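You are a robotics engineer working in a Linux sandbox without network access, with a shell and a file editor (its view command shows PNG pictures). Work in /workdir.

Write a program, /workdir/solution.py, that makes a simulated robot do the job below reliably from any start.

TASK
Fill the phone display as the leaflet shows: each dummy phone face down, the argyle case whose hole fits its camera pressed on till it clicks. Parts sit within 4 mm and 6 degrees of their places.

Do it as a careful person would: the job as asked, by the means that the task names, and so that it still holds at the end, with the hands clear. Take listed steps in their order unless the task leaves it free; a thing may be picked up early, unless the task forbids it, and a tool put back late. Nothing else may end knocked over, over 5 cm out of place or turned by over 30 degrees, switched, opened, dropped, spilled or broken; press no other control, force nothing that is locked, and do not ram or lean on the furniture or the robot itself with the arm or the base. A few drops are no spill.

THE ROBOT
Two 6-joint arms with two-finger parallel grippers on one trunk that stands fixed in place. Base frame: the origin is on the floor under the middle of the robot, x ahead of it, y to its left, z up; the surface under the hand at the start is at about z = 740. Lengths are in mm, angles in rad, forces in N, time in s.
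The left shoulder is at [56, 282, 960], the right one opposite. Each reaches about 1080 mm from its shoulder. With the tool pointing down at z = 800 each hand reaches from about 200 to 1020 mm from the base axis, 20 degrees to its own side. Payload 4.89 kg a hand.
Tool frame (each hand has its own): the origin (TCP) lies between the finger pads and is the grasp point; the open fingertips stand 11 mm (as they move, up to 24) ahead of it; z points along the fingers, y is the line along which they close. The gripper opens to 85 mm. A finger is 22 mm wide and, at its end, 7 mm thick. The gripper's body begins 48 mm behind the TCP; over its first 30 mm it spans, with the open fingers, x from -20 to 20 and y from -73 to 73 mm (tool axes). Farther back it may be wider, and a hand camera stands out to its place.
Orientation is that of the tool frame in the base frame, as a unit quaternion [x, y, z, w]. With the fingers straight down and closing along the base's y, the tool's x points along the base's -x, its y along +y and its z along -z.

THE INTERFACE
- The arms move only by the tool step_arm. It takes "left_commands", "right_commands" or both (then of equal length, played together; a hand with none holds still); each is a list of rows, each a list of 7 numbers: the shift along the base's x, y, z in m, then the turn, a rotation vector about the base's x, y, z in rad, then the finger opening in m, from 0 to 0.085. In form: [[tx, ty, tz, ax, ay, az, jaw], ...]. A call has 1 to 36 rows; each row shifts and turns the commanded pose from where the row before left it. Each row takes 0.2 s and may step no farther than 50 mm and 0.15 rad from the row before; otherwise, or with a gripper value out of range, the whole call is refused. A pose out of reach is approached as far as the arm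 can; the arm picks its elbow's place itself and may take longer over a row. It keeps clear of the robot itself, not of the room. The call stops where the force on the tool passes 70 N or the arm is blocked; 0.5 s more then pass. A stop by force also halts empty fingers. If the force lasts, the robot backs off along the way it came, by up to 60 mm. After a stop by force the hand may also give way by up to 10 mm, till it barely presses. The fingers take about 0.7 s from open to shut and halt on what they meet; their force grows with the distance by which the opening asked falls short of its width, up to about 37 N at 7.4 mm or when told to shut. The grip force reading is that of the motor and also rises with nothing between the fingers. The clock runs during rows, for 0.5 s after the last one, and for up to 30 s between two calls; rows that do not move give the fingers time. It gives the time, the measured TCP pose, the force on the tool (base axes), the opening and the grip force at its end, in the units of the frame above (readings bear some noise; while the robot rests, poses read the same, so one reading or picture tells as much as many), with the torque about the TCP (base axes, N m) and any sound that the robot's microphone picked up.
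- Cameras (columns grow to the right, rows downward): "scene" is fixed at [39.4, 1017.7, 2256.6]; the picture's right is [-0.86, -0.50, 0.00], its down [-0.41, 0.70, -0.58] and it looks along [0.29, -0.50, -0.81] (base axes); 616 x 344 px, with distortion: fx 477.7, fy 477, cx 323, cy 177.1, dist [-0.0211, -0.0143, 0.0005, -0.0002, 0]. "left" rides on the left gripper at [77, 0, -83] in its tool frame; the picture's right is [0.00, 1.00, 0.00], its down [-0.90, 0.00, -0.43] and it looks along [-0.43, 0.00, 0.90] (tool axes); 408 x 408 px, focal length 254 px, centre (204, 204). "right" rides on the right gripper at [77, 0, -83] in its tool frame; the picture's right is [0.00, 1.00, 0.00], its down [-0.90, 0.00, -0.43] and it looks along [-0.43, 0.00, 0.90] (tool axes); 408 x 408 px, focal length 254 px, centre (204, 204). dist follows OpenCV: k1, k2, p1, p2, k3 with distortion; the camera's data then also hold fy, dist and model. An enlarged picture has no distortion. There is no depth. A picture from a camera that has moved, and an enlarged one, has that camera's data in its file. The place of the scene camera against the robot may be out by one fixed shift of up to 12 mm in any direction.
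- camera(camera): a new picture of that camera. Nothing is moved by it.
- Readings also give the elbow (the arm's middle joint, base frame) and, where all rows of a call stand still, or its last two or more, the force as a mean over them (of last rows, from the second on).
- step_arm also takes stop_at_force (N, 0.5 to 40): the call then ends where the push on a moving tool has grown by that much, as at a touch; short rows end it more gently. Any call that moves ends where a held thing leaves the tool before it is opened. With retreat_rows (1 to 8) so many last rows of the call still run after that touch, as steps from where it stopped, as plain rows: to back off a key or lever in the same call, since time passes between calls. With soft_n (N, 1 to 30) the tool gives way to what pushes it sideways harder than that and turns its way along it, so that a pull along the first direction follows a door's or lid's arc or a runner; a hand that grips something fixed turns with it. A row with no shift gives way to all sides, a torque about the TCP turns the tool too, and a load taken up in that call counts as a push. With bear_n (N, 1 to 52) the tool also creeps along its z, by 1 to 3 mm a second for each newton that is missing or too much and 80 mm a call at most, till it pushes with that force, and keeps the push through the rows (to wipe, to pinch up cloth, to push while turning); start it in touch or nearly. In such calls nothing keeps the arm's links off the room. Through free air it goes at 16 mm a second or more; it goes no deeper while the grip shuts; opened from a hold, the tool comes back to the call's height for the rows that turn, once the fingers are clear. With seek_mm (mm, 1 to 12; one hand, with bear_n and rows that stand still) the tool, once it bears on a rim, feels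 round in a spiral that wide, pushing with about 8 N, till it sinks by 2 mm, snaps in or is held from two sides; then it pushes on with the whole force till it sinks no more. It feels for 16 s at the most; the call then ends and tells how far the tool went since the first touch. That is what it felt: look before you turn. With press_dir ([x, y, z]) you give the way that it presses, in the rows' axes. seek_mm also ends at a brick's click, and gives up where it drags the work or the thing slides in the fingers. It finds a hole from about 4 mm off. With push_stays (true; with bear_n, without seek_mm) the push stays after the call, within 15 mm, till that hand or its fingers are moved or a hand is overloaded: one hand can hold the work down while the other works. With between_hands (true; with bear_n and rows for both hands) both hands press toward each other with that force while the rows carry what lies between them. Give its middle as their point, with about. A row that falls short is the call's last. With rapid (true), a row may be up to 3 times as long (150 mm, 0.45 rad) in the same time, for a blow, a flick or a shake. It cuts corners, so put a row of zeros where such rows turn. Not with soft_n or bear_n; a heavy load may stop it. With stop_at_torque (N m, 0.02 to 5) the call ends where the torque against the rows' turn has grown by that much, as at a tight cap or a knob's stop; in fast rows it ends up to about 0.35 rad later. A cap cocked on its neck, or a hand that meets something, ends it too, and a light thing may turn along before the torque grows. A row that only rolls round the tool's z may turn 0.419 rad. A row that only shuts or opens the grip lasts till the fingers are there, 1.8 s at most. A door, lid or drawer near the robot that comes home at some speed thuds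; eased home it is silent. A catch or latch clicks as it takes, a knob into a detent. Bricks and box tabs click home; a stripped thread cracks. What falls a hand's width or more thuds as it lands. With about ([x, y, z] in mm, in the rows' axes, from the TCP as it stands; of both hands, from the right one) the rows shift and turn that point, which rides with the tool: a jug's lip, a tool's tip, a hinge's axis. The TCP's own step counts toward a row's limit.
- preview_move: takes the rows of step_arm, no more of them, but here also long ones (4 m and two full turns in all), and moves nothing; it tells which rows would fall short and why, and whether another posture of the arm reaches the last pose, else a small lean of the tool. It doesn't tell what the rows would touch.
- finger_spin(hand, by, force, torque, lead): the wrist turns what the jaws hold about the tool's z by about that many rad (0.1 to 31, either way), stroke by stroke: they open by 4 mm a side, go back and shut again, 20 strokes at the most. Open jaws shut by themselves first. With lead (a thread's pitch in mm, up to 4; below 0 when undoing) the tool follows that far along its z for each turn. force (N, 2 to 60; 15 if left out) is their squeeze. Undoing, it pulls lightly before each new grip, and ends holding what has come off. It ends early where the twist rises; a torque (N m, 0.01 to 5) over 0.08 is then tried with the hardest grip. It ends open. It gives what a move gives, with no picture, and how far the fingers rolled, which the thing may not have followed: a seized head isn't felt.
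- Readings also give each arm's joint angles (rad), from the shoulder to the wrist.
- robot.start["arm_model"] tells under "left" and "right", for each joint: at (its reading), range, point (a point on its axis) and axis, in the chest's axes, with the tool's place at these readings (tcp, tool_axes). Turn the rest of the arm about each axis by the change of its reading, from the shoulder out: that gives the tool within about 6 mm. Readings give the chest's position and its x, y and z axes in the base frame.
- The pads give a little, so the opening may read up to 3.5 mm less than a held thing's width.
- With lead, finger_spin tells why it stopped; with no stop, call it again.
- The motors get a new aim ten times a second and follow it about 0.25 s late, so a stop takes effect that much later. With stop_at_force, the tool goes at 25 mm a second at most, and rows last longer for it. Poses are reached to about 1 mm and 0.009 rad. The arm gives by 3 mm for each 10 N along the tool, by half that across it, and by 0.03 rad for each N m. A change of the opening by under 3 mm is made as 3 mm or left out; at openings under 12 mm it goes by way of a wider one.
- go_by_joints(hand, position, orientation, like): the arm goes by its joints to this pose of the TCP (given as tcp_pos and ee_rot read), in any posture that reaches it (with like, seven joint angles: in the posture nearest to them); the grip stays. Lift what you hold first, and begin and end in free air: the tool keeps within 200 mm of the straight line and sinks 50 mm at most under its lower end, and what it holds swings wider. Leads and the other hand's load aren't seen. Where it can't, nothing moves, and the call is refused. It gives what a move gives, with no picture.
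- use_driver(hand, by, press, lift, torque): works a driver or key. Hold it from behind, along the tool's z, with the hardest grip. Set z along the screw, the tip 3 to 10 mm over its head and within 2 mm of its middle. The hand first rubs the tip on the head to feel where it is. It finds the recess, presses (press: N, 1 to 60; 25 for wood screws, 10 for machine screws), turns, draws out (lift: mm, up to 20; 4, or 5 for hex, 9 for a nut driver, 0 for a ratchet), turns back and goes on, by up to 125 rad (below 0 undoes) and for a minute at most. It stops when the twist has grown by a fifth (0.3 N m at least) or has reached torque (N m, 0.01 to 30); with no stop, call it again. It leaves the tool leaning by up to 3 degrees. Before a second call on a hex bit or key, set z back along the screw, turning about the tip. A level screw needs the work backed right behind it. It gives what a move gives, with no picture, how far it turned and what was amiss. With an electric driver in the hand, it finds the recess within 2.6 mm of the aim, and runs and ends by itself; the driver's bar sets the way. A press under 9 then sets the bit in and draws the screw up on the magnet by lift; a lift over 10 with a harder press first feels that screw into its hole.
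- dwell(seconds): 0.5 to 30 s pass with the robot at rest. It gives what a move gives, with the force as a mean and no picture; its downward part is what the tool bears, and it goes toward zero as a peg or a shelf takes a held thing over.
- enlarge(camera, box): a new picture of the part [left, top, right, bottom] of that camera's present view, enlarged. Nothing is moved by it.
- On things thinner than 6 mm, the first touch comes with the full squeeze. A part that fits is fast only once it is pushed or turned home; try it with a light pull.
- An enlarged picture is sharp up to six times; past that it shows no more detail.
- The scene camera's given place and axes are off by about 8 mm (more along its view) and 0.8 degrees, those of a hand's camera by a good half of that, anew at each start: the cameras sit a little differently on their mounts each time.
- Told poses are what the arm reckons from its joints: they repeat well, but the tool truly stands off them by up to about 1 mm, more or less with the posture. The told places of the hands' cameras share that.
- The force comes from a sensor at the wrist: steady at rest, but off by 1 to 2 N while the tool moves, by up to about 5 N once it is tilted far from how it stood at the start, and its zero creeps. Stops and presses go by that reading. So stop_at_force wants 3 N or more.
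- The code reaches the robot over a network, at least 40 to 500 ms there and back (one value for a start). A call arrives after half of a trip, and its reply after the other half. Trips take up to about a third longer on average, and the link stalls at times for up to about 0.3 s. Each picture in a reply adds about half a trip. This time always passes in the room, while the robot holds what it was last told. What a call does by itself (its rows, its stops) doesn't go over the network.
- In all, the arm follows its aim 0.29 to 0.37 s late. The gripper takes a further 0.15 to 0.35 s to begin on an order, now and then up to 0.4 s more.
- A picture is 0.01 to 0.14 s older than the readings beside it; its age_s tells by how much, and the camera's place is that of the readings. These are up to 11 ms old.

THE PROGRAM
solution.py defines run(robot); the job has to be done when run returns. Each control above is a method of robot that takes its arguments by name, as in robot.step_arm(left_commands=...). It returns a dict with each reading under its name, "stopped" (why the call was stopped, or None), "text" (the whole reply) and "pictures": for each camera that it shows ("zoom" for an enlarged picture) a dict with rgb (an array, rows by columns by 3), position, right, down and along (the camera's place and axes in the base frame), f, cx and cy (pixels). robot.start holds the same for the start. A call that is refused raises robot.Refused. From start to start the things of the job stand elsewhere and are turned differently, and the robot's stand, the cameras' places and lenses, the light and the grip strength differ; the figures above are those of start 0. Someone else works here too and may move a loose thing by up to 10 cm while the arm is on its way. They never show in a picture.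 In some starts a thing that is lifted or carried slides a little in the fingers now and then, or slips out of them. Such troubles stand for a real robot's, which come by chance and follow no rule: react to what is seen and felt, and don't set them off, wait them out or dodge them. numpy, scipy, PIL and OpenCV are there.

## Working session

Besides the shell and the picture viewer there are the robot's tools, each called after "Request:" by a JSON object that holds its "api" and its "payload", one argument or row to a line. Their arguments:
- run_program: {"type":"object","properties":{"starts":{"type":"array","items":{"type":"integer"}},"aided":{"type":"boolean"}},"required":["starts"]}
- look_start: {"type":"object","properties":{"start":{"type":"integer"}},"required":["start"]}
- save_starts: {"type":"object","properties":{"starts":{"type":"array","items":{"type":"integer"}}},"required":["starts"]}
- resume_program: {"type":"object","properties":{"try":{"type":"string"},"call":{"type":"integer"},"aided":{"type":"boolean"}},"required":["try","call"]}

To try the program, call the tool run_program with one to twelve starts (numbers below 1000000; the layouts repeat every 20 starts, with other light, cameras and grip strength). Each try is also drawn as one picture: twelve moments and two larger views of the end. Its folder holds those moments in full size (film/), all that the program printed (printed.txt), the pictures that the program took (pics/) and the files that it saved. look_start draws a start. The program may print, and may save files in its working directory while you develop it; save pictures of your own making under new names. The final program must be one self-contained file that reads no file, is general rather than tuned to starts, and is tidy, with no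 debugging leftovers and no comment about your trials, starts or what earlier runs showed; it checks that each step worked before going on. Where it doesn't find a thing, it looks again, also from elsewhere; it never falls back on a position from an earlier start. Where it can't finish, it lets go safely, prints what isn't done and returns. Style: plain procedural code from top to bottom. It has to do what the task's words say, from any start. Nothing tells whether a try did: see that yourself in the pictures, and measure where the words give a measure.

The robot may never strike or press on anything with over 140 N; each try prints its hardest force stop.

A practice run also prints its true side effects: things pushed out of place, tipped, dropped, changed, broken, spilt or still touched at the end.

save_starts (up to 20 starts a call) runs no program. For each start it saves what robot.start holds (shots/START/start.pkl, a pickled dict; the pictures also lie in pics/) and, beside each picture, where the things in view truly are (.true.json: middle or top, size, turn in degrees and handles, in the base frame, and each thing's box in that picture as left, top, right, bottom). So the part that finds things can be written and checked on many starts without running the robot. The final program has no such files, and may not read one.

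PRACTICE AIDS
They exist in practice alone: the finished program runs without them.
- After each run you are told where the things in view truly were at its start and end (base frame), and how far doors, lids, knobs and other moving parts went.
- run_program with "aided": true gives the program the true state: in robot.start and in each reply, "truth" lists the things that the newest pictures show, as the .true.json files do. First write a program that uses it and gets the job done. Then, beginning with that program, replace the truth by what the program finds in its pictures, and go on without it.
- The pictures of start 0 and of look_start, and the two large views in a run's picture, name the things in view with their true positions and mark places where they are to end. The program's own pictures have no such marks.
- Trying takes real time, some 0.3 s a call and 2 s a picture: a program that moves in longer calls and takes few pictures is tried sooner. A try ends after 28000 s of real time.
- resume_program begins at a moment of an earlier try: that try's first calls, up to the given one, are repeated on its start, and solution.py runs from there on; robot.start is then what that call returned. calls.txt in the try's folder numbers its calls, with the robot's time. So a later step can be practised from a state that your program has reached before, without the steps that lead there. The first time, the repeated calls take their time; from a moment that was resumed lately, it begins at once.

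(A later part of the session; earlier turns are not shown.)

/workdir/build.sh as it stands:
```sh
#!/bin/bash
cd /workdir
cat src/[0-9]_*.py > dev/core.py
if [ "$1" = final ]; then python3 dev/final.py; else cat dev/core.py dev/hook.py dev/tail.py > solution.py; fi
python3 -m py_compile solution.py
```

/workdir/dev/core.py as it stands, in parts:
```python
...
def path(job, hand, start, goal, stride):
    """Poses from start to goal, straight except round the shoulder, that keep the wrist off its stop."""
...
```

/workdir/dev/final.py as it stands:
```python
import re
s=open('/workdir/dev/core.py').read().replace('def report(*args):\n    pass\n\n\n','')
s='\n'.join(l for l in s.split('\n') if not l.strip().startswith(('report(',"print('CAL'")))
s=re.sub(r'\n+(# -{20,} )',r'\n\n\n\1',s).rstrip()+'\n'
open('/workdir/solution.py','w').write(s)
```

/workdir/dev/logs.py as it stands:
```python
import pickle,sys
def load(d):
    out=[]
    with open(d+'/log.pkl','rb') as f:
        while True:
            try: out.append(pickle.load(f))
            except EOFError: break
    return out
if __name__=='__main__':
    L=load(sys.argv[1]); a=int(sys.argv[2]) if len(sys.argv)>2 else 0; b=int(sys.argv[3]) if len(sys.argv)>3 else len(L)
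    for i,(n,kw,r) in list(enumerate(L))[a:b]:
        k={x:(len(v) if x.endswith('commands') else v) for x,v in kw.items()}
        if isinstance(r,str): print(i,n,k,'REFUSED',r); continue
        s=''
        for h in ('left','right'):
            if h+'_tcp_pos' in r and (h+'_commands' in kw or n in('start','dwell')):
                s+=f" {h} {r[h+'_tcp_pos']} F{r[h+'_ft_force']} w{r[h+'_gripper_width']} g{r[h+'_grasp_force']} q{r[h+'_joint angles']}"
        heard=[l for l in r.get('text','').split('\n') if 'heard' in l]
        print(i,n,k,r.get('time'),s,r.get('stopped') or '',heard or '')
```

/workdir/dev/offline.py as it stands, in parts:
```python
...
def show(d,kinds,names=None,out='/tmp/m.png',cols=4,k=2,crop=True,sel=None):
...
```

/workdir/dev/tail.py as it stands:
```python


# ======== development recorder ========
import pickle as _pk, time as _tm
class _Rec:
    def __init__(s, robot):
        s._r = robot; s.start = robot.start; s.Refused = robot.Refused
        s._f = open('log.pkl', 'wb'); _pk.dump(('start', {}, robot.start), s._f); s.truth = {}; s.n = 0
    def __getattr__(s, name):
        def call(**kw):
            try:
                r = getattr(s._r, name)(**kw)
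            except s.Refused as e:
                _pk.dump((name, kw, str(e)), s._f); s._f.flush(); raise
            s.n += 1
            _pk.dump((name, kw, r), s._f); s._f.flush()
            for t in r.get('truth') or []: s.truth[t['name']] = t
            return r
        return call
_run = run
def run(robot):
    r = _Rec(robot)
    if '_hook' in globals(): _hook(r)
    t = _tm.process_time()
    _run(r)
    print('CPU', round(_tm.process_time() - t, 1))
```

```bash
cd /workdir; grep -E "#2(7[0-9]|8[0-9]|9[0-9]) " runs/030_start38/dbg.txt | cut -c1-165; python3 - <<'E'
import sys; sys.path.insert(0,'dev')
import offline as O
O.show('runs/030_start38',['grip'],['blue case'],cols=3,k=2)
E
```

```text
#272 inspect blue case    (299.5 -315.1 746.6) h171.5 s0.1 err(-0.5 -0.1 -0.9) dh0.5 T0 rel(-0.1 0.1 -0.9 0.9 0.2 0.1) 0.82 0.37 0.64
#276 confirm blue case    (299.2 -315.4 746.6) h171.6 s0.1 err(-0.8 -0.4 -0.9) dh0.6 T0 rel(0.2 0.4 0.0 0.0 -0.0 0.1) 0.65 0.79 0.61 3.15
#276 way     blue case    (480.0 199.4 757.7) h0.7 s0.0 rel(-0.0 0.0 21.7 0.0 180.0 0.0) 9.58 left [26. 26.] True
#282 grip    blue case    (296.4 -315.0 797.8) h171.7 s1.1 err(-3.7 -0.0 -1.7) dh0.7 T1 rel(3.8 0.8 -0.2 -0.4 0.6 0.1) 0.73 0.82 [0.79 0.87 0.89 0.86]
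#284 grip    blue case    (479.1 198.6 797.6) h0.8 s0.2 err(3.1 0.6 -1.9) dh0.8 T1 rel(-0.5 -0.6 -0.2 0.0 -0.0 0.3) 0.79 0.63 [0.8  0.87 0.53 0.86]
#284 display display      (473.9 114.9 757.4) h0.6 s0.0 err(0.9 -0.1 0.1) dh0.6 T0 
#286 grip    blue case    (479.0 200.0 777.9) h0.7 s0.6 err(1.9 -0.0 -1.6) dh0.7 T1 rel(-1.4 0.4 0.0 -0.0 -0.4 -0.1) 0.86 0.83 [0.82 0.87 0.82 0.86]
#286 display display      (473.9 115.1 757.2) h0.6 s0.0 err(0.9 0.1 -0.0) dh0.6 T0 
#289 laid    blue case    (481.1 199.8 762.5) h0.8 s0.3 rel(1.1 -0.0 5.3 0.1 -0.3 0.2) 
#294 pocket  blue case    (480.0 198.9 757.0) h0.5 s0.0 err(1.0 -0.1 -1.5) dh0.5 T0 rel(0.1 -0.7 -0.4 -0.0 -0.0 -0.2) 0.00 0.00 0.61 3.51
```

View /tmp/m.png

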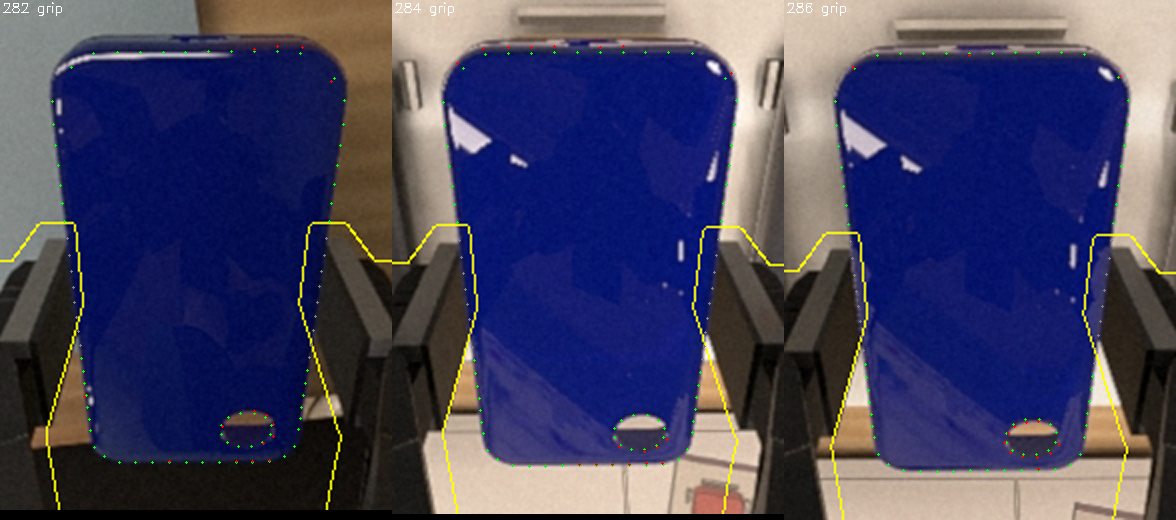

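```bash
cd /workdir; ./build.sh final; cp solution.py dev/final_v2.py; diff dev/final_v1.py solution.py; grep -c -E "report|truth|pickle|INJECT" solution.py; awk 'length>120' solution.py | wc -l
```

```text
45a46,47
> # Enough for the full grip. Empty fingers that shut any farther would reach down into the mat.
> SQUEEZE = 11.0
1008c1010
<     set_jaw(job, hand, 0.0)
---
>     set_jaw(job, hand, width - SQUEEZE)
1093c1095
<     if job["jaw"][hand] == 0.0:
---
>     if job["jaw"][hand] < 2 * PHONE_SHAPE[1]:
0
0
```

Request:
{"api": "run_program", "payload": {
  "starts": [31400,42721,53862,64183,75504,86925,97246,108367,119688,131009]
}}

```text
start 31400: the program ran to its end; ended at 668 s after 440 calls; force stops 0; side effects: none; picture: runs/031_start31400/film.png
truly, at the start (base frame, mm): white dummy phone middle [603.0, 247.0, 755.0], turned -87.0 degrees; gold dummy phone middle [614.0, 566.0, 753.0], turned -71.0 degrees; black dummy phone middle [603.0, 161.0, 755.0], turned -92.0 degrees; green dummy phone middle [569.0, 422.0, 755.0], turned -96.0 degrees; red dummy phone middle [603.0, 333.0, 755.0], turned -89.0 degrees; small grey argyle case middle [603.0, -103.0, 754.0], turned -87.0 degrees; small blue argyle case middle [619.0, -372.0, 751.0], turned -6.0 degrees; small pink argyle case middle [603.0, 69.0, 754.0], turned -92.0 degrees; small purple argyle case middle [597.0, -225.0, 754.0], turned 1.0 degrees; small clear argyle case middle [603.0, -17.0, 754.0], turned -88.0 degrees; phone work mat middle [695.0, 115.0, 744.0], turned -90.0 degrees; phone display middle [773.0, 115.0, 755.0], turned -90.0 degrees; leaflet middle [1025.0, 121.0, 873.0], turned -90.0 degrees
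truly, at the end (base frame, mm): black dummy phone middle [780.0, 115.0, 764.0], turned -90.0 degrees; green dummy phone middle [780.0, 30.0, 764.0], turned -90.0 degrees; red dummy phone middle [780.0, -55.0, 764.0], turned -90.0 degrees; small grey argyle case middle [781.0, 285.0, 764.0], turned -90.0 degrees; small blue argyle case middle [780.0, 200.0, 764.0], turned -90.0 degrees; small pink argyle case middle [780.0, 115.0, 764.0], turned -90.0 degrees; small purple argyle case middle [780.0, 30.0, 764.0], turned -90.0 degrees; small clear argyle case middle [780.0, -55.0, 764.0], turned -90.0 degrees
The display is filled.

start 42721: the program ran to its end; ended at 705 s after 433 calls; force stops 0; side effects: none; picture: runs/031_start42721/film.png
truly, at the start (base frame, mm): white dummy phone middle [303.0, 247.0, 755.0], turned -87.0 degrees; gold dummy phone middle [293.0, 580.0, 752.0], turned 121.0 degrees; black dummy phone middle [303.0, 161.0, 755.0], turned -92.0 degrees; green dummy phone middle [303.0, 419.0, 755.0], turned -93.0 degrees; red dummy phone middle [282.0, 346.0, 755.0], turned -89.0 degrees; small grey argyle case middle [303.0, -103.0, 754.0], turned -87.0 degrees; small blue argyle case middle [290.0, -293.0, 754.0], turned -134.0 degrees; small pink argyle case middle [303.0, 69.0, 754.0], turned -92.0 degrees; small purple argyle case middle [303.0, -189.0, 754.0], turned -91.0 degrees; small clear argyle case middle [303.0, -17.0, 754.0], turned -88.0 degrees; leaflet middle [690.0, 115.0, 873.0], turned -90.0 degrees; phone display middle [473.0, 115.0, 755.0], turned -90.0 degrees; blue polishing cloth middle [659.0, 624.0, 758.0], its own corners [[599.0, 697.0, 749.0], [637.0, 615.0, 741.0], [646.0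, 569.0, 744.0], [712.0, 704.0, 741.0]], 26% lying open; phone work mat middle [395.0, 115.0, 744.0], turned -90.0 degrees; purple t-shirt middle [718.0, -468.0, 784.0], its own corners (two of the hem, then the upper outer ends) [[812.0, -460.0, 743.0], [708.0, -487.0, 742.0], [799.0, -339.0, 752.0], [787.0, -527.0, 741.0]], the middle of its top edge [608.0, -436.0, 744.0], 12% lying open
truly, at the end (base frame, mm): black dummy phone middle [480.0, 114.0, 764.0], turned -90.0 degrees; green dummy phone middle [480.0, 30.0, 764.0], turned -90.0 degrees; red dummy phone middle [480.0, -54.0, 764.0], turned -90.0 degrees; small grey argyle case middle [480.0, 285.0, 764.0], turned -90.0 degrees; small blue argyle case middle [480.0, 199.0, 764.0], turned -90.0 degrees; small pink argyle case middle [480.0, 114.0, 764.0], turned -90.0 degrees; small purple argyle case middle [480.0, 30.0, 764.0], turned -90.0 degrees; small clear argyle case middle [480.0, -54.0, 764.0], turned -90.0 degrees
pink case: it does not lie as it did
The display is filled.

start 53862: the program ran to its end; ended at 623 s after 436 calls; force stops 0; side effects: none; picture: runs/031_start53862/film.png
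truly, at the start (base frame, mm): white dummy phone middle [353.0, 97.0, 755.0], turned -87.0 degrees; gold dummy phone middle [333.0, 411.0, 754.0], turned -106.0 degrees; black dummy phone middle [353.0, 11.0, 755.0], turned -92.0 degrees; green dummy phone middle [353.0, 269.0, 755.0], turned -93.0 degrees; red dummy phone middle [353.0, 183.0, 755.0], turned -89.0 degrees; small grey argyle case middle [353.0, -253.0, 754.0], turned -87.0 degrees; small blue argyle case middle [386.0, -500.0, 752.0], turned 54.0 degrees; small pink argyle case middle [353.0, -81.0, 754.0], turned -92.0 degrees; small purple argyle case middle [353.0, -339.0, 754.0], turned -91.0 degrees; small clear argyle case middle [353.0, -167.0, 754.0], turned -88.0 degrees; leaflet middle [740.0, -35.0, 873.0], turned -90.0 degrees; phone display middle [523.0, -35.0, 755.0], turned -90.0 degrees; phone work mat middle [445.0, -35.0, 744.0], turned -90.0 degrees; purple t-shirt middle [769.0, -617.0, 784.0], its own corners (two of the hem, then the upper outer ends) [[862.0, -609.0, 743.0], [758.0, -636.0, 742.0], [849.0, -489.0, 752.0], [837.0, -677.0, 741.0]], the middle of its top edge [658.0, -585.0, 744.0], 12% lying open
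truly, at the end (base frame, mm): white dummy phone middle [531.0, 135.0, 764.0], turned -90.0 degrees; gold dummy phone middle [531.0, 51.0, 764.0], turned -90.0 degrees; black dummy phone middle [530.0, -35.0, 764.0], turned -90.0 degrees; green dummy phone middle [530.0, -119.0, 764.0], turned -90.0 degrees; red dummy phone middle [531.0, -205.0, 764.0], turned -90.0 degrees; small grey argyle case middle [531.0, 135.0, 764.0], turned -90.0 degrees; small blue argyle case middle [531.0, 51.0, 764.0], turned -90.0 degrees; small pink argyle case middle [530.0, -35.0, 764.0], turned -90.0 degrees; small purple argyle case middle [530.0, -119.0, 764.0], turned -90.0 degrees; small clear argyle case middle [531.0, -205.0, 764.0], turned -90.0 degrees
The display is filled.

start 64183: the program ran to its end; ended at 856 s after 529 calls; force stops 0; side effects: none; picture: runs/031_start64183/film.png
truly, at the start (base frame, mm): white dummy phone middle [703.0, 247.0, 755.0], turned -87.0 degrees; gold dummy phone middle [748.0, 540.0, 755.0], turned -159.0 degrees; black dummy phone middle [703.0, 161.0, 755.0], turned -92.0 degrees; green dummy phone middle [703.0, 419.0, 755.0], turned -93.0 degrees; red dummy phone middle [703.0, 333.0, 755.0], turned -89.0 degrees; small grey argyle case middle [664.0, -107.0, 754.0], turned -89.0 degrees; small blue argyle case middle [693.0, -370.0, 751.0], turned 39.0 degrees; small pink argyle case middle [703.0, 69.0, 754.0], turned -92.0 degrees; small purple argyle case middle [703.0, -189.0, 754.0], turned -91.0 degrees; small clear argyle case middle [703.0, -17.0, 754.0], turned -88.0 degrees; phone work mat middle [795.0, 115.0, 744.0], turned -90.0 degrees
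truly, at the end (base frame, mm): gold dummy phone middle [880.0, 200.0, 764.0], turned -90.0 degrees; black dummy phone middle [880.0, 115.0, 764.0], turned -90.0 degrees; green dummy phone middle [880.0, 30.0, 764.0], turned -90.0 degrees; red dummy phone middle [880.0, -55.0, 764.0], turned -90.0 degrees; small grey argyle case middle [880.0, 284.0, 764.0], turned -90.0 degrees; small blue argyle case middle [880.0, 200.0, 764.0], turned -90.0 degrees; small pink argyle case middle [880.0, 115.0, 764.0], turned -90.0 degrees; small purple argyle case middle [880.0, 30.0, 764.0], turned -90.0 degrees; small clear argyle case middle [880.0, -55.0, 764.0], turned -90.0 degrees
gold phone: the left arm was stopped: stopped in row 6 (left hand): the held thing left the tool; the commanded pose is now the measured one
blue case: it does not lie as it did
pink case: the left arm was stopped: stopped in row 9 (left hand): the held thing left the tool; the commanded pose is now the measured one
The display is filled.

start 75504: the program ran to its end; ended at 645 s after 438 calls; force stops 0; side effects: none; picture: runs/031_start75504/film.png
truly, at the start (base frame, mm): white dummy phone middle [603.0, 247.0, 755.0], turned -87.0 degrees; gold dummy phone middle [665.0, 522.0, 755.0], turned 126.0 degrees; black dummy phone middle [603.0, 161.0, 755.0], turned -92.0 degrees; green dummy phone middle [603.0, 419.0, 755.0], turned -93.0 degrees; red dummy phone middle [603.0, 333.0, 755.0], turned -89.0 degrees; small grey argyle case middle [603.0, -103.0, 754.0], turned -87.0 degrees; small blue argyle case middle [596.0, -342.0, 752.0], turned 99.0 degrees; small pink argyle case middle [603.0, 69.0, 754.0], turned -92.0 degrees; small purple argyle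 case middle [579.0, -219.0, 754.0], turned 149.0 degrees; small clear argyle case middle [603.0, -17.0, 754.0], turned -88.0 degrees; phone work mat middle [695.0, 115.0, 744.0], turned -90.0 degrees; phone display middle [773.0, 115.0, 755.0], turned -90.0 degrees; leaflet middle [990.0, 115.0, 873.0], turned -90.0 degrees
truly, at the end (base frame, mm): black dummy phone middle [780.0, 115.0, 764.0], turned -90.0 degrees; green dummy phone middle [780.0, 30.0, 764.0], turned -90.0 degrees; red dummy phone middle [780.0, -55.0, 764.0], turned -90.0 degrees; small grey argyle case middle [780.0, 284.0, 764.0], turned -90.0 degrees; small blue argyle case middle [780.0, 200.0, 764.0], turned -90.0 degrees; small pink argyle case middle [780.0, 115.0, 764.0], turned -90.0 degrees; small purple argyle case middle [780.0, 30.0, 764.0], turned -90.0 degrees; small clear argyle case middle [780.0, -55.0, 764.0], turned -91.0 degrees
The display is filled.

start 86925: the program ran to its end; ended at 637 s after 418 calls; force stops 0; side effects: none; picture: runs/031_start86925/film.png
truly, at the start (base frame, mm): white dummy phone middle [303.0, 197.0, 755.0], turned -87.0 degrees; gold dummy phone middle [388.0, 484.0, 755.0], turned -151.0 degrees; black dummy phone middle [303.0, 111.0, 755.0], turned -92.0 degrees; green dummy phone middle [265.0, 371.0, 755.0], turned 98.0 degrees; red dummy phone middle [303.0, 283.0, 755.0], turned -89.0 degrees; small grey argyle case middle [303.0, -153.0, 754.0], turned -87.0 degrees; small blue argyle case middle [331.0, -380.0, 754.0], turned -167.0 degrees; small pink argyle case middle [303.0, 19.0, 754.0], turned -92.0 degrees; small purple argyle case middle [303.0, -239.0, 754.0], turned -91.0 degrees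; small clear argyle case middle [248.0, -61.0, 754.0], turned -98.0 degrees; leaflet middle [690.0, 65.0, 873.0], turned -90.0 degrees; phone display middle [473.0, 65.0, 755.0], turned -90.0 degrees; phone work mat middle [395.0, 65.0, 744.0], turned -90.0 degrees
truly, at the end (base frame, mm): black dummy phone middle [480.0, 64.0, 764.0], turned -90.0 degrees; green dummy phone middle [480.0, -20.0, 764.0], turned -90.0 degrees; red dummy phone middle [480.0, -105.0, 764.0], turned -90.0 degrees; small grey argyle case middle [481.0, 235.0, 764.0], turned -89.0 degrees; small blue argyle case middle [480.0, 150.0, 764.0], turned -90.0 degrees; small pink argyle case middle [480.0, 64.0, 764.0], turned -90.0 degrees; small purple argyle case middle [480.0, -20.0, 764.0], turned -90.0 degrees; small clear argyle case middle [480.0, -105.0, 764.0], turned -90.0 degrees
The display is filled.

start 97246: the program ran to its end; ended at 752 s after 424 calls; force stops 0; side effects: none; picture: runs/031_start97246/film.png
truly, at the start (base frame, mm): white dummy phone middle [403.0, 247.0, 755.0], turned -87.0 degrees; gold dummy phone middle [446.0, 566.0, 754.0], turned 22.0 degrees; black dummy phone middle [403.0, 161.0, 755.0], turned -92.0 degrees; green dummy phone middle [403.0, 419.0, 755.0], turned -93.0 degrees; red dummy phone middle [403.0, 333.0, 755.0], turned -89.0 degrees; small grey argyle case middle [403.0, -103.0, 754.0], turned -87.0 degrees; small blue argyle case middle [348.0, -320.0, 753.0], turned -44.0 degrees; small pink argyle case middle [403.0, 69.0, 754.0], turned -92.0 degrees; small purple argyle case middle [403.0, -189.0, 754.0], turned -91.0 degrees; small clear argyle case middle [371.0, -21.0, 754.0], turned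 95.0 degrees; phone display middle [573.0, 115.0, 755.0], turned -90.0 degrees; phone work mat middle [495.0, 115.0, 744.0], turned -90.0 degrees; leaflet middle [790.0, 115.0, 873.0], turned -90.0 degrees; blue polishing cloth middle [759.0, 624.0, 758.0], its own corners [[699.0, 697.0, 749.0], [737.0, 615.0, 741.0], [746.0, 569.0, 744.0], [812.0, 704.0, 741.0]], 26% lying open
truly, at the end (base frame, mm): gold dummy phone middle [581.0, 200.0, 764.0], turned -90.0 degrees; black dummy phone middle [580.0, 115.0, 764.0], turned -90.0 degrees; green dummy phone middle [580.0, 30.0, 764.0], turned -90.0 degrees; red dummy phone middle [580.0, -54.0, 764.0], turned -90.0 degrees; small grey argyle case middle [580.0, 285.0, 764.0], turned -90.0 degrees; small blue argyle case middle [581.0, 200.0, 764.0], turned -90.0 degrees; small pink argyle case middle [580.0, 115.0, 764.0], turned -90.0 degrees; small purple argyle case middle [580.0, 30.0, 764.0], turned -90.0 degrees; small clear argyle case middle [580.0, -54.0, 764.0], turned -90.0 degrees
gold phone: it does not lie as it did
The display is filled.

start 108367: the program ran to its end; ended at 665 s after 431 calls; force stops 0; side effects: none; picture: runs/031_start108367/film.png
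truly, at the start (base frame, mm): white dummy phone middle [403.0, 147.0, 755.0], turned -87.0 degrees; gold dummy phone middle [491.0, 438.0, 755.0], turned -162.0 degrees; black dummy phone middle [403.0, 61.0, 755.0], turned -92.0 degrees; green dummy phone middle [403.0, 319.0, 755.0], turned -93.0 degrees; red dummy phone middle [403.0, 233.0, 755.0], turned -89.0 degrees; small grey argyle case middle [403.0, -203.0, 754.0], turned -87.0 degrees; small blue argyle case middle [378.0, -432.0, 753.0], turned 111.0 degrees; small pink argyle case middle [403.0, -31.0, 754.0], turned -92.0 degrees; small purple argyle case middle [415.0, -309.0, 754.0], turned -77.0 degrees; small clear argyle case middle [403.0, -117.0, 754.0], turned -88.0 degrees; phone display middle [573.0, 15.0, 755.0], turned -90.0 degrees; leaflet middle [832.0, 2.0, 873.0], turned -88.0 degrees; phone work mat middle [495.0, 15.0, 744.0], turned -90.0 degrees; purple t-shirt middle [818.0, -568.0, 784.0], its own corners (two of the hem, then the upper outer ends) [[912.0, -560.0, 743.0], [808.0, -587.0, 742.0], [899.0, -439.0, 752.0], [887.0, -627.0, 741.0]], the middle of its top edge [708.0, -536.0, 744.0], 12% lying open; blue polishing cloth middle [759.0, 524.0, 758.0], its own corners [[699.0, 597.0, 749.0], [737.0, 515.0, 741.0], [746.0, 469.0, 744.0], [812.0, 604.0, 741.0]], 26% lying open
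truly, at the end (base frame, mm): white dummy phone middle [580.0, 185.0, 764.0], turned -90.0 degrees; gold dummy phone middle [580.0, 100.0, 764.0], turned -90.0 degrees; black dummy phone middle [580.0, 15.0, 764.0], turned -90.0 degrees; green dummy phone middle [580.0, -70.0, 764.0], turned -90.0 degrees; red dummy phone middle [580.0, -155.0, 764.0], turned -90.0 degrees; small grey argyle case middle [580.0, 185.0, 764.0], turned -90.0 degrees; small blue argyle case middle [580.0, 100.0, 764.0], turned -90.0 degrees; small pink argyle case middle [580.0, 15.0, 764.0], turned -90.0 degrees; small purple argyle case middle [580.0, -70.0, 764.0], turned -90.0 degrees; small clear argyle case middle [580.0, -155.0, 764.0], turned -90.0 degrees
white phone: the left arm was stopped: stopped in row 5 (left hand): the held thing left the tool; the commanded pose is now the measured one
The display is filled.

start 119688: the program ran to its end; ended at 609 s after 426 calls; force stops 0; side effects: none; picture: runs/031_start119688/film.png
truly, at the start (base frame, mm): white dummy phone middle [403.0, 247.0, 755.0], turned -87.0 degrees; gold dummy phone middle [418.0, 594.0, 752.0], turned -151.0 degrees; black dummy phone middle [403.0, 161.0, 755.0], turned -92.0 degrees; green dummy phone middle [403.0, 419.0, 755.0], turned -93.0 degrees; red dummy phone middle [403.0, 333.0, 755.0], turned -89.0 degrees; small grey argyle case middle [403.0, -103.0, 754.0], turned -87.0 degrees; small blue argyle case middle [365.0, -297.0, 754.0], turned -167.0 degrees; small pink argyle case middle [403.0, 69.0, 754.0], turned -92.0 degrees; small purple argyle case middle [403.0, -189.0, 754.0], turned -91.0 degrees; small clear argyle case middle [403.0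, -17.0, 754.0], turned -88.0 degrees; blue polishing cloth middle [759.0, 624.0, 758.0], its own corners [[699.0, 697.0, 749.0], [737.0, 615.0, 741.0], [746.0, 569.0, 744.0], [812.0, 704.0, 741.0]], 26% lying open; phone display middle [573.0, 115.0, 755.0], turned -90.0 degrees; phone work mat middle [495.0, 115.0, 744.0], turned -90.0 degrees; leaflet middle [790.0, 115.0, 873.0], turned -90.0 degrees
truly, at the end (base frame, mm): black dummy phone middle [580.0, 115.0, 764.0], turned -90.0 degrees; green dummy phone middle [580.0, 30.0, 764.0], turned -90.0 degrees; red dummy phone middle [581.0, -54.0, 764.0], turned -90.0 degrees; small grey argyle case middle [580.0, 285.0, 764.0], turned -90.0 degrees; small blue argyle case middle [580.0, 201.0, 764.0], turned -90.0 degrees; small pink argyle case middle [580.0, 115.0, 764.0], turned -90.0 degrees; small purple argyle case middle [580.0, 30.0, 764.0], turned -90.0 degrees; small clear argyle case middle [581.0, -54.0, 764.0], turned -90.0 degrees
black phone: it does not lie as it did
The display is filled.

start 131009: the program ran to its end; ended at 593 s after 413 calls; force stops 0; side effects: none; picture: runs/031_start131009/film.png
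truly, at the start (base frame, mm): white dummy phone middle [403.0, 247.0, 755.0], turned -87.0 degrees; gold dummy phone middle [313.0, 539.0, 752.0], turned 179.0 degrees; black dummy phone middle [403.0, 161.0, 755.0], turned -92.0 degrees; green dummy phone middle [403.0, 419.0, 755.0], turned -93.0 degrees; red dummy phone middle [403.0, 333.0, 755.0], turned -89.0 degrees; small grey argyle case middle [403.0, -103.0, 754.0], turned -87.0 degrees; small blue argyle case middle [382.0, -310.0, 754.0], turned 165.0 degrees; small pink argyle case middle [403.0, 69.0, 754.0], turned -92.0 degrees; small purple argyle case middle [403.0, -189.0, 754.0], turned -91.0 degrees; small clear argyle case middle [403.0, -17.0, 754.0], turned -88.0 degrees; phone display middle [573.0, 115.0, 755.0], turned -90.0 degrees; leaflet middle [790.0, 115.0, 873.0], turned -90.0 degrees; phone work mat middle [495.0, 115.0, 744.0], turned -90.0 degrees
truly, at the end (base frame, mm): gold dummy phone middle [580.0, 200.0, 764.0], turned -90.0 degrees; black dummy phone middle [580.0, 115.0, 764.0], turned -90.0 degrees; green dummy phone middle [580.0, 30.0, 764.0], turned -90.0 degrees; red dummy phone middle [580.0, -55.0, 764.0], turned -90.0 degrees; small grey argyle case middle [580.0, 286.0, 764.0], turned -90.0 degrees; small blue argyle case middle [580.0, 200.0, 764.0], turned -90.0 degrees; small pink argyle case middle [580.0, 115.0, 764.0], turned -90.0 degrees; small purple argyle case middle [580.0, 30.0, 764.0], turned -90.0 degrees; small clear argyle case middle [580.0, -55.0, 764.0], turned -90.0 degrees
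The display is filled.
```

```bash
cd /workdir && cmp solution.py dev/final_v2.py && echo same && wc -l solution.py && python -m py_compile solution.py && grep -n "open(\|truth\|imwrite\|pickle" solution.py | head
```

```text
same
1303 solution.py
```

Request:
{"api": "run_program", "payload": {
  "starts": [142010,153331,164652,175973,187294,198615,209936,221257,232578,243899]
}}

```text
start 142010: the program ran to its end; ended at 782 s after 415 calls; force stops 0; side effects: none; picture: runs/032_start142010/film.png
truly, at the start (base frame, mm): white dummy phone middle [353.0, 97.0, 755.0], turned -87.0 degrees; gold dummy phone middle [319.0, 400.0, 755.0], turned 169.0 degrees; black dummy phone middle [353.0, 11.0, 755.0], turned -92.0 degrees; green dummy phone middle [353.0, 269.0, 755.0], turned -93.0 degrees; red dummy phone middle [353.0, 183.0, 755.0], turned -89.0 degrees; small blue argyle case middle [377.0, -473.0, 754.0], turned 121.0 degrees; small pink argyle case middle [353.0, -81.0, 754.0], turned -92.0 degrees; small purple argyle case middle [353.0, -339.0, 754.0], turned -91.0 degrees; small clear argyle case middle [353.0, -167.0, 754.0], turned -88.0 degrees; leaflet middle [789.0, -23.0, 873.0], turned -93.0 degrees; phone display middle [523.0, -35.0, 755.0], turned -90.0 degrees; phone work mat middle [445.0, -35.0, 744.0], turned -90.0 degrees; purple t-shirt middle [768.0, -618.0, 784.0], its own corners (two of the hem, then the upper outer ends) [[862.0, -610.0, 743.0], [758.0, -637.0, 742.0], [849.0, -489.0, 752.0], [837.0, -677.0, 741.0]], the middle of its top edge [658.0, -586.0, 744.0], 12% lying open
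truly, at the end (base frame, mm): white dummy phone middle [530.0, 135.0, 764.0], turned -90.0 degrees; gold dummy phone middle [530.0, 50.0, 764.0], turned -90.0 degrees; black dummy phone middle [530.0, -35.0, 764.0], turned -90.0 degrees; green dummy phone middle [530.0, -120.0, 764.0], turned -90.0 degrees; red dummy phone middle [530.0, -205.0, 764.0], turned -90.0 degrees; small grey argyle case middle [530.0, 135.0, 764.0], turned -90.0 degrees; small blue argyle case middle [530.0, 50.0, 764.0], turned -90.0 degrees; small pink argyle case middle [530.0, -35.0, 764.0], turned -90.0 degrees; small purple argyle case middle [530.0, -120.0, 764.0], turned -90.0 degrees; small clear argyle case middle [530.0, -205.0, 764.0], turned -90.0 degrees
The display is filled.

start 153331: the program ran to its end; ended at 719 s after 408 calls; force stops 0; side effects: none; picture: runs/032_start153331/film.png
truly, at the start (base frame, mm): white dummy phone middle [403.0, 297.0, 755.0], turned -87.0 degrees; gold dummy phone middle [386.0, 644.0, 752.0], turned 8.0 degrees; black dummy phone middle [403.0, 211.0, 755.0], turned -92.0 degrees; green dummy phone middle [403.0, 469.0, 755.0], turned -93.0 degrees; red dummy phone middle [403.0, 383.0, 755.0], turned -89.0 degrees; small grey argyle case middle [403.0, -53.0, 754.0], turned -87.0 degrees; small blue argyle case middle [352.0, -269.0, 752.0], turned -105.0 degrees; small pink argyle case middle [403.0, 119.0, 754.0], turned -92.0 degrees; small purple argyle case middle [403.0, -139.0, 754.0], turned -91.0 degrees; small clear argyle case middle [403.0, 33.0, 754.0], turned -88.0 degrees; leaflet middle [790.0, 165.0, 873.0], turned -90.0 degrees; phone display middle [573.0, 165.0, 755.0],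 turned -90.0 degrees; phone work mat middle [495.0, 165.0, 744.0], turned -90.0 degrees; blue polishing cloth middle [759.0, 674.0, 758.0], its own corners [[699.0, 747.0, 749.0], [737.0, 665.0, 741.0], [746.0, 619.0, 744.0], [812.0, 754.0, 741.0]], 26% lying open; purple t-shirt middle [818.0, -418.0, 784.0], its own corners (two of the hem, then the upper outer ends) [[912.0, -410.0, 743.0], [808.0, -437.0, 742.0], [899.0, -289.0, 752.0], [887.0, -477.0, 741.0]], the middle of its top edge [708.0, -386.0, 744.0], 12% lying open
truly, at the end (base frame, mm): black dummy phone middle [580.0, 165.0, 764.0], turned -90.0 degrees; green dummy phone middle [581.0, 81.0, 764.0], turned -90.0 degrees; red dummy phone middle [581.0, -6.0, 764.0], turned -90.0 degrees; small grey argyle case middle [580.0, 335.0, 764.0], turned -90.0 degrees; small blue argyle case middle [580.0, 250.0, 764.0], turned -90.0 degrees; small pink argyle case middle [580.0, 165.0, 764.0], turned -90.0 degrees; small purple argyle case middle [581.0, 81.0, 764.0], turned -90.0 degrees; small clear argyle case middle [581.0, -6.0, 764.0], turned -90.0 degrees
The display is filled.

start 164652: the program ran to its end; ended at 703 s after 416 calls; force stops 0; side effects: none; picture: runs/032_start164652/film.png
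truly, at the start (base frame, mm): white dummy phone middle [353.0, 147.0, 755.0], turned -87.0 degrees; gold dummy phone middle [362.0, 427.0, 755.0], turned 173.0 degrees; black dummy phone middle [353.0, 61.0, 755.0], turned -92.0 degrees; green dummy phone middle [353.0, 319.0, 755.0], turned -93.0 degrees; red dummy phone middle [353.0, 233.0, 755.0], turned -89.0 degrees; small blue argyle case middle [357.0, -447.0, 751.0], turned 84.0 degrees; small pink argyle case middle [321.0, -19.0, 754.0], turned 80.0 degrees; small purple argyle case middle [337.0, -336.0, 754.0], turned -88.0 degrees; small clear argyle case middle [353.0, -117.0, 754.0], turned -88.0 degrees; leaflet middle [740.0, 15.0, 873.0], turned -90.0 degrees; phone display middle [523.0, 15.0, 755.0], turned -90.0 degrees; purple t-shirt middle [768.0, -568.0, 784.0], its own corners (two of the hem, then the upper outer ends) [[862.0, -560.0, 743.0], [758.0, -587.0, 742.0], [849.0, -439.0, 752.0], [837.0, -627.0, 741.0]], the middle of its top edge [658.0, -536.0, 744.0], 12% lying open; phone work mat middle [445.0, 15.0, 744.0], turned -90.0 degrees
truly, at the end (base frame, mm): white dummy phone middle [530.0, 185.0, 764.0], turned -90.0 degrees; gold dummy phone middle [530.0, 101.0, 764.0], turned -90.0 degrees; black dummy phone middle [530.0, 15.0, 764.0], turned -90.0 degrees; green dummy phone middle [530.0, -70.0, 764.0], turned -90.0 degrees; red dummy phone middle [530.0, -155.0, 764.0], turned -90.0 degrees; small grey argyle case middle [530.0, 185.0, 764.0], turned -90.0 degrees; small blue argyle case middle [530.0, 101.0, 764.0], turned -90.0 degrees; small pink argyle case middle [530.0, 15.0, 764.0], turned -90.0 degrees; small purple argyle case middle [530.0, -70.0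, 764.0], turned -90.0 degrees; small clear argyle case middle [530.0, -155.0, 764.0], turned -90.0 degrees
The display is filled.

start 175973: the program ran to its end; ended at 1218 s after 704 calls; force stops 0; side effects: none; picture: runs/032_start175973/film.png
truly, at the start (base frame, mm): white dummy phone middle [303.0, 297.0, 755.0], turned -87.0 degrees; gold dummy phone middle [332.0, 610.0, 754.0], turned -3.0 degrees; black dummy phone middle [303.0, 211.0, 755.0], turned -92.0 degrees; green dummy phone middle [303.0, 469.0, 755.0], turned -93.0 degrees; red dummy phone middle [328.0, 373.0, 755.0], turned -88.0 degrees; small grey argyle case middle [303.0, -53.0, 754.0], turned -87.0 degrees; small blue argyle case middle [242.0, -284.0, 752.0], turned -87.0 degrees; small pink argyle case middle [303.0, 119.0, 754.0], turned -92.0 degrees; small purple argyle case middle [303.0, -139.0, 754.0], turned -91.0 degrees; small clear argyle case middle [303.0, 33.0, 754.0], turned -88.0 degrees; leaflet middle [690.0, 165.0, 873.0], turned -90.0 degrees; phone display middle [473.0, 165.0, 755.0], turned -90.0 degrees; blue polishing cloth middle [659.0, 674.0, 758.0], its own corners [[599.0, 747.0, 749.0], [637.0, 665.0, 741.0], [646.0, 619.0, 744.0], [712.0, 754.0, 741.0]], 26% lying open; phone work mat middle [395.0, 165.0, 744.0], turned -90.0 degrees
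truly, at the end (base frame, mm): white dummy phone middle [309.0, 297.0, 755.0], turned -87.0 degrees; gold dummy phone middle [480.0, 250.0, 764.0], turned -90.0 degrees; black dummy phone middle [480.0, 164.0, 764.0], turned -90.0 degrees; green dummy phone middle [480.0, 80.0, 764.0], turned -90.0 degrees; red dummy phone middle [480.0, -5.0, 764.0], turned -91.0 degrees; small grey argyle case middle [303.0, -53.0, 754.0], turned -87.0 degrees; small blue argyle case middle [480.0, 250.0, 764.0], turned -90.0 degrees; small pink argyle case middle [480.0, 164.0, 764.0], turned -90.0 degrees; small purple argyle case middle [480.0, 80.0, 764.0], turned -90.0 degrees; small clear argyle case middle [480.0, -5.0, 764.0], turned -91.0 degrees
white phone: the display is not where it was
white phone: the display is not where it was
white phone: the display is not where it was
white phone: the display is not where it was
white phone: the display is not where it was
white phone: the display is not where it was
white phone: the display is not where it was
white phone: the display is not where it was
red phone: the display is not where it was
red phone: the display is not where it was
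Not done: white phone, grey case

start 187294: the program ran to its end; ended at 880 s after 533 calls; force stops 0; side effects: none; picture: runs/032_start187294/film.png
truly, at the start (base frame, mm): white dummy phone middle [403.0, 147.0, 755.0], turned -87.0 degrees; gold dummy phone middle [402.0, 491.0, 752.0], turned -15.0 degrees; black dummy phone middle [403.0, 61.0, 755.0], turned -92.0 degrees; green dummy phone middle [403.0, 319.0, 755.0], turned -93.0 degrees; red dummy phone middle [403.0, 233.0, 755.0], turned -89.0 degrees; small grey argyle case middle [403.0, -203.0, 754.0], turned -87.0 degrees; small blue argyle case middle [431.0, -405.0, 754.0], turned 28.0 degrees; small pink argyle case middle [403.0, -31.0, 754.0], turned -92.0 degrees; small purple argyle case middle [403.0, -289.0, 754.0], turned -91.0 degrees; small clear argyle case middle [403.0, -117.0, 754.0], turned -88.0 degrees; phone display middle [573.0, 15.0, 755.0], turned -90.0 degrees; phone work mat middle [495.0, 15.0, 744.0], turned -90.0 degrees; leaflet middle [790.0, 15.0, 873.0], turned -90.0 degrees; purple t-shirt middle [819.0, -567.0, 784.0], its own corners (two of the hem, then the upper outer ends) [[912.0, -559.0, 743.0], [808.0, -586.0, 742.0], [899.0, -439.0, 752.0], [887.0, -627.0, 741.0]], the middle of its top edge [708.0, -535.0, 744.0], 12% lying open
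truly, at the end (base frame, mm): white dummy phone middle [580.0, 186.0, 764.0], turned -90.0 degrees; gold dummy phone middle [581.0, 101.0, 764.0], turned -90.0 degrees; black dummy phone middle [580.0, 16.0, 764.0], turned -90.0 degrees; green dummy phone middle [580.0, -70.0, 764.0], turned -90.0 degrees; red dummy phone middle [580.0, -155.0, 764.0], turned -90.0 degrees; small grey argyle case middle [580.0, 186.0, 764.0], turned -90.0 degrees; small blue argyle case middle [581.0, 101.0, 764.0], turned -90.0 degrees; small pink argyle case middle [580.0, 16.0, 764.0], turned -90.0 degrees; small purple argyle case middle [580.0, -70.0, 764.0], turned -90.0 degrees; small clear argyle case middle [580.0, -155.0, 764.0], turned -90.0 degrees
blue case: the right arm was stopped: stopped in row 19 (right hand): the held thing left the tool; the commanded pose is now the measured one
blue case: it does not lie as it did
blue case: a finger met something on the way down
blue case: a finger met something on the way down
The display is filled.

start 198615: the program ran to its end; ended at 727 s after 490 calls; force stops 0; side effects: none; picture: runs/032_start198615/film.png
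truly, at the start (base frame, mm): white dummy phone middle [453.0, 297.0, 755.0], turned -87.0 degrees; gold dummy phone middle [513.0, 622.0, 753.0], turned 136.0 degrees; black dummy phone middle [453.0, 211.0, 755.0], turned -92.0 degrees; green dummy phone middle [453.0, 469.0, 755.0], turned -93.0 degrees; red dummy phone middle [468.0, 388.0, 755.0], turned -97.0 degrees; small grey argyle case middle [453.0, -53.0, 754.0], turned -87.0 degrees; small blue argyle case middle [432.0, -256.0, 754.0], turned -34.0 degrees; small pink argyle case middle [453.0, 119.0, 754.0], turned -92.0 degrees; small purple argyle case middle [453.0, -139.0, 754.0], turned -91.0 degrees; small clear argyle case middle [453.0, 33.0, 754.0], turned -88.0 degrees; phone work mat middle [545.0, 165.0, 744.0], turned -90.0 degrees; phone display middle [623.0, 165.0, 755.0], turned -90.0 degrees; leaflet middle [881.0, 178.0, 873.0], turned -89.0 degrees
truly, at the end (base frame, mm): black dummy phone middle [630.0, 165.0, 764.0], turned -90.0 degrees; green dummy phone middle [630.0, 80.0, 764.0], turned -90.0 degrees; red dummy phone middle [630.0, -5.0, 764.0], turned -90.0 degrees; small grey argyle case middle [630.0, 335.0, 764.0], turned -90.0 degrees; small blue argyle case middle [630.0, 250.0, 764.0], turned -90.0 degrees; small pink argyle case middle [630.0, 165.0, 764.0], turned -90.0 degrees; small purple argyle case middle [630.0, 80.0, 764.0], turned -90.0 degrees; small clear argyle case middle [630.0, -5.0, 764.0], turned -90.0 degrees
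black phone: the left arm was stopped: stopped in row 8 (left hand): the held thing left the tool; the commanded pose is now the measured one
black phone: the left arm was stopped: stopped in row 5 (left hand): the held thing left the tool; the commanded pose is now the measured one
The display is filled.

start 209936: the program ran to its end; ended at 685 s after 413 calls; force stops 0; side effects: none; picture: runs/032_start209936/film.png
truly, at the start (base frame, mm): white dummy phone middle [603.0, 247.0, 755.0], turned -87.0 degrees; gold dummy phone middle [571.0, 560.0, 754.0], turned -10.0 degrees; black dummy phone middle [603.0, 161.0, 755.0], turned -92.0 degrees; green dummy phone middle [603.0, 419.0, 755.0], turned -93.0 degrees; red dummy phone middle [569.0, 337.0, 755.0], turned -76.0 degrees; small grey argyle case middle [603.0, -103.0, 754.0], turned -87.0 degrees; small blue argyle case middle [580.0, -318.0, 754.0], turned 12.0 degrees; small pink argyle case middle [603.0, 69.0, 754.0], turned -92.0 degrees; small purple argyle case middle [603.0, -189.0, 754.0], turned -91.0 degrees; small clear argyle case middle [603.0, -17.0, 754.0], turned -88.0 degrees; phone work mat middle [695.0, 115.0, 744.0], turned -90.0 degrees; phone display middle [773.0, 115.0, 755.0], turned -90.0 degrees
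truly, at the end (base frame, mm): black dummy phone middle [780.0, 115.0, 764.0], turned -90.0 degrees; green dummy phone middle [780.0, 30.0, 764.0], turned -90.0 degrees; red dummy phone middle [781.0, -55.0, 764.0], turned -90.0 degrees; small grey argyle case middle [781.0, 285.0, 764.0], turned -90.0 degrees; small blue argyle case middle [780.0, 200.0, 764.0], turned -90.0 degrees; small pink argyle case middle [780.0, 115.0, 764.0], turned -90.0 degrees; small purple argyle case middle [780.0, 30.0, 764.0], turned -90.0 degrees; small clear argyle case middle [781.0, -55.0, 764.0], turned -90.0 degrees
The display is filled.

start 221257: the program ran to its end; ended at 711 s after 446 calls; force stops 0; side effects: none; picture: runs/032_start221257/film.png
truly, at the start (base frame, mm): white dummy phone middle [703.0, 247.0, 755.0], turned -87.0 degrees; gold dummy phone middle [686.0, 534.0, 755.0], turned 162.0 degrees; black dummy phone middle [703.0, 161.0, 755.0], turned -92.0 degrees; green dummy phone middle [703.0, 419.0, 755.0], turned -93.0 degrees; red dummy phone middle [703.0, 333.0, 755.0], turned -89.0 degrees; small grey argyle case middle [703.0, -103.0, 754.0], turned -87.0 degrees; small blue argyle case middle [655.0, -353.0, 752.0], turned -13.0 degrees; small pink argyle case middle [703.0, 69.0, 754.0], turned -92.0 degrees; small purple argyle case middle [714.0, -200.0, 754.0], turned -75.0 degrees; small clear argyle case middle [703.0, -17.0, 754.0], turned -88.0 degrees; phone work mat middle [795.0, 115.0, 744.0], turned -90.0 degrees; phone display middle [873.0, 115.0, 755.0], turned -90.0 degrees; leaflet middle [1090.0, 115.0, 873.0], turned -90.0 degrees
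truly, at the end (base frame, mm): gold dummy phone middle [880.0, 200.0, 764.0], turned -90.0 degrees; black dummy phone middle [880.0, 115.0, 764.0], turned -90.0 degrees; green dummy phone middle [880.0, 30.0, 764.0], turned -90.0 degrees; red dummy phone middle [881.0, -55.0, 764.0], turned -90.0 degrees; small grey argyle case middle [881.0, 285.0, 764.0], turned -90.0 degrees; small blue argyle case middle [880.0, 200.0, 764.0], turned -90.0 degrees; small pink argyle case middle [880.0, 115.0, 764.0], turned -90.0 degrees; small purple argyle case middle [880.0, 30.0, 764.0], turned -90.0 degrees; small clear argyle case middle [881.0, -55.0, 764.0], turned -90.0 degrees
The display is filled.

start 232578: the program ran to its end; ended at 663 s after 449 calls; force stops 0; side effects: none; picture: runs/032_start232578/film.png
truly, at the start (base frame, mm): white dummy phone middle [303.0, 247.0, 755.0], turned -87.0 degrees; gold dummy phone middle [339.0, 561.0, 754.0], turned 105.0 degrees; black dummy phone middle [303.0, 161.0, 755.0], turned -92.0 degrees; green dummy phone middle [303.0, 419.0, 755.0], turned -93.0 degrees; red dummy phone middle [303.0, 333.0, 755.0], turned -89.0 degrees; small grey argyle case middle [303.0, -103.0, 754.0], turned -87.0 degrees; small blue argyle case middle [300.0, -315.0, 754.0], turned 81.0 degrees; small pink argyle case middle [303.0, 69.0, 754.0], turned -92.0 degrees; small purple argyle case middle [303.0, -189.0, 754.0], turned -91.0 degrees; small clear argyle case middle [303.0, -17.0, 754.0], turned -88.0 degrees; leaflet middle [690.0, 115.0, 873.0], turned -90.0 degrees; blue polishing cloth middle [659.0, 624.0, 758.0], its own corners [[599.0, 697.0, 749.0], [637.0, 615.0, 741.0], [646.0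, 569.0, 744.0], [712.0, 704.0, 741.0]], 26% lying open; phone display middle [473.0, 115.0, 755.0], turned -90.0 degrees; phone work mat middle [395.0, 115.0, 744.0], turned -90.0 degrees
truly, at the end (base frame, mm): black dummy phone middle [481.0, 115.0, 764.0], turned -90.0 degrees; green dummy phone middle [480.0, 30.0, 764.0], turned -90.0 degrees; red dummy phone middle [480.0, -55.0, 764.0], turned -90.0 degrees; small grey argyle case middle [480.0, 285.0, 764.0], turned -90.0 degrees; small blue argyle case middle [480.0, 200.0, 764.0], turned -90.0 degrees; small pink argyle case middle [481.0, 115.0, 764.0], turned -90.0 degrees; small purple argyle case middle [480.0, 30.0, 764.0], turned -90.0 degrees; small clear argyle case middle [480.0, -55.0, 764.0], turned -90.0 degrees
gold phone: the left arm was stopped: stopped in row 27 (left hand): the held thing left the tool; the commanded pose is now the measured one
pink case: it does not lie as it did
The display is filled.

start 243899: the program ran to its end; ended at 1137 s after 626 calls; force stops 0; side effects: none; picture: runs/032_start243899/film.png
truly, at the start (base frame, mm): white dummy phone middle [603.0, 247.0, 755.0], turned -87.0 degrees; gold dummy phone middle [594.0, 619.0, 747.0], turned -54.0 degrees; black dummy phone middle [603.0, 161.0, 755.0], turned -92.0 degrees; green dummy phone middle [603.0, 419.0, 755.0], turned -93.0 degrees; red dummy phone middle [603.0, 333.0, 755.0], turned -89.0 degrees; small grey argyle case middle [603.0, -103.0, 754.0], turned -87.0 degrees; small blue argyle case middle [569.0, -316.0, 754.0], turned -6.0 degrees; small pink argyle case middle [603.0, 69.0, 754.0], turned -92.0 degrees; small purple argyle case middle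 [692.0, -254.0, 754.0], turned -66.0 degrees; small clear argyle case middle [603.0, -17.0, 754.0], turned -88.0 degrees; phone work mat middle [695.0, 115.0, 744.0], turned -90.0 degrees; phone display middle [773.0, 115.0, 755.0], turned -90.0 degrees
truly, at the end (base frame, mm): black dummy phone middle [780.0, 115.0, 764.0], turned -90.0 degrees; green dummy phone middle [780.0, 30.0, 764.0], turned -90.0 degrees; red dummy phone middle [780.0, -55.0, 764.0], turned -90.0 degrees; small grey argyle case middle [780.0, 285.0, 764.0], turned -90.0 degrees; small blue argyle case middle [780.0, 200.0, 764.0], turned -90.0 degrees; small pink argyle case middle [780.0, 115.0, 764.0], turned -90.0 degrees; small purple argyle case middle [780.0, 30.0, 764.0], turned -90.0 degrees; small clear argyle case middle [780.0, -55.0, 764.0], turned -90.0 degrees
white phone: the left arm was stopped: stopped in row 9 (left hand): the held thing left the tool; the commanded pose is now the measured one
red phone: the left arm was stopped: stopped in row 7 (left hand): the held thing left the tool; the commanded pose is now the measured one
blue case: it could not be made out
blue case: it could not be made out
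blue case: it could not be made out
purple case: it does not lie as it did
The display is filled.
```

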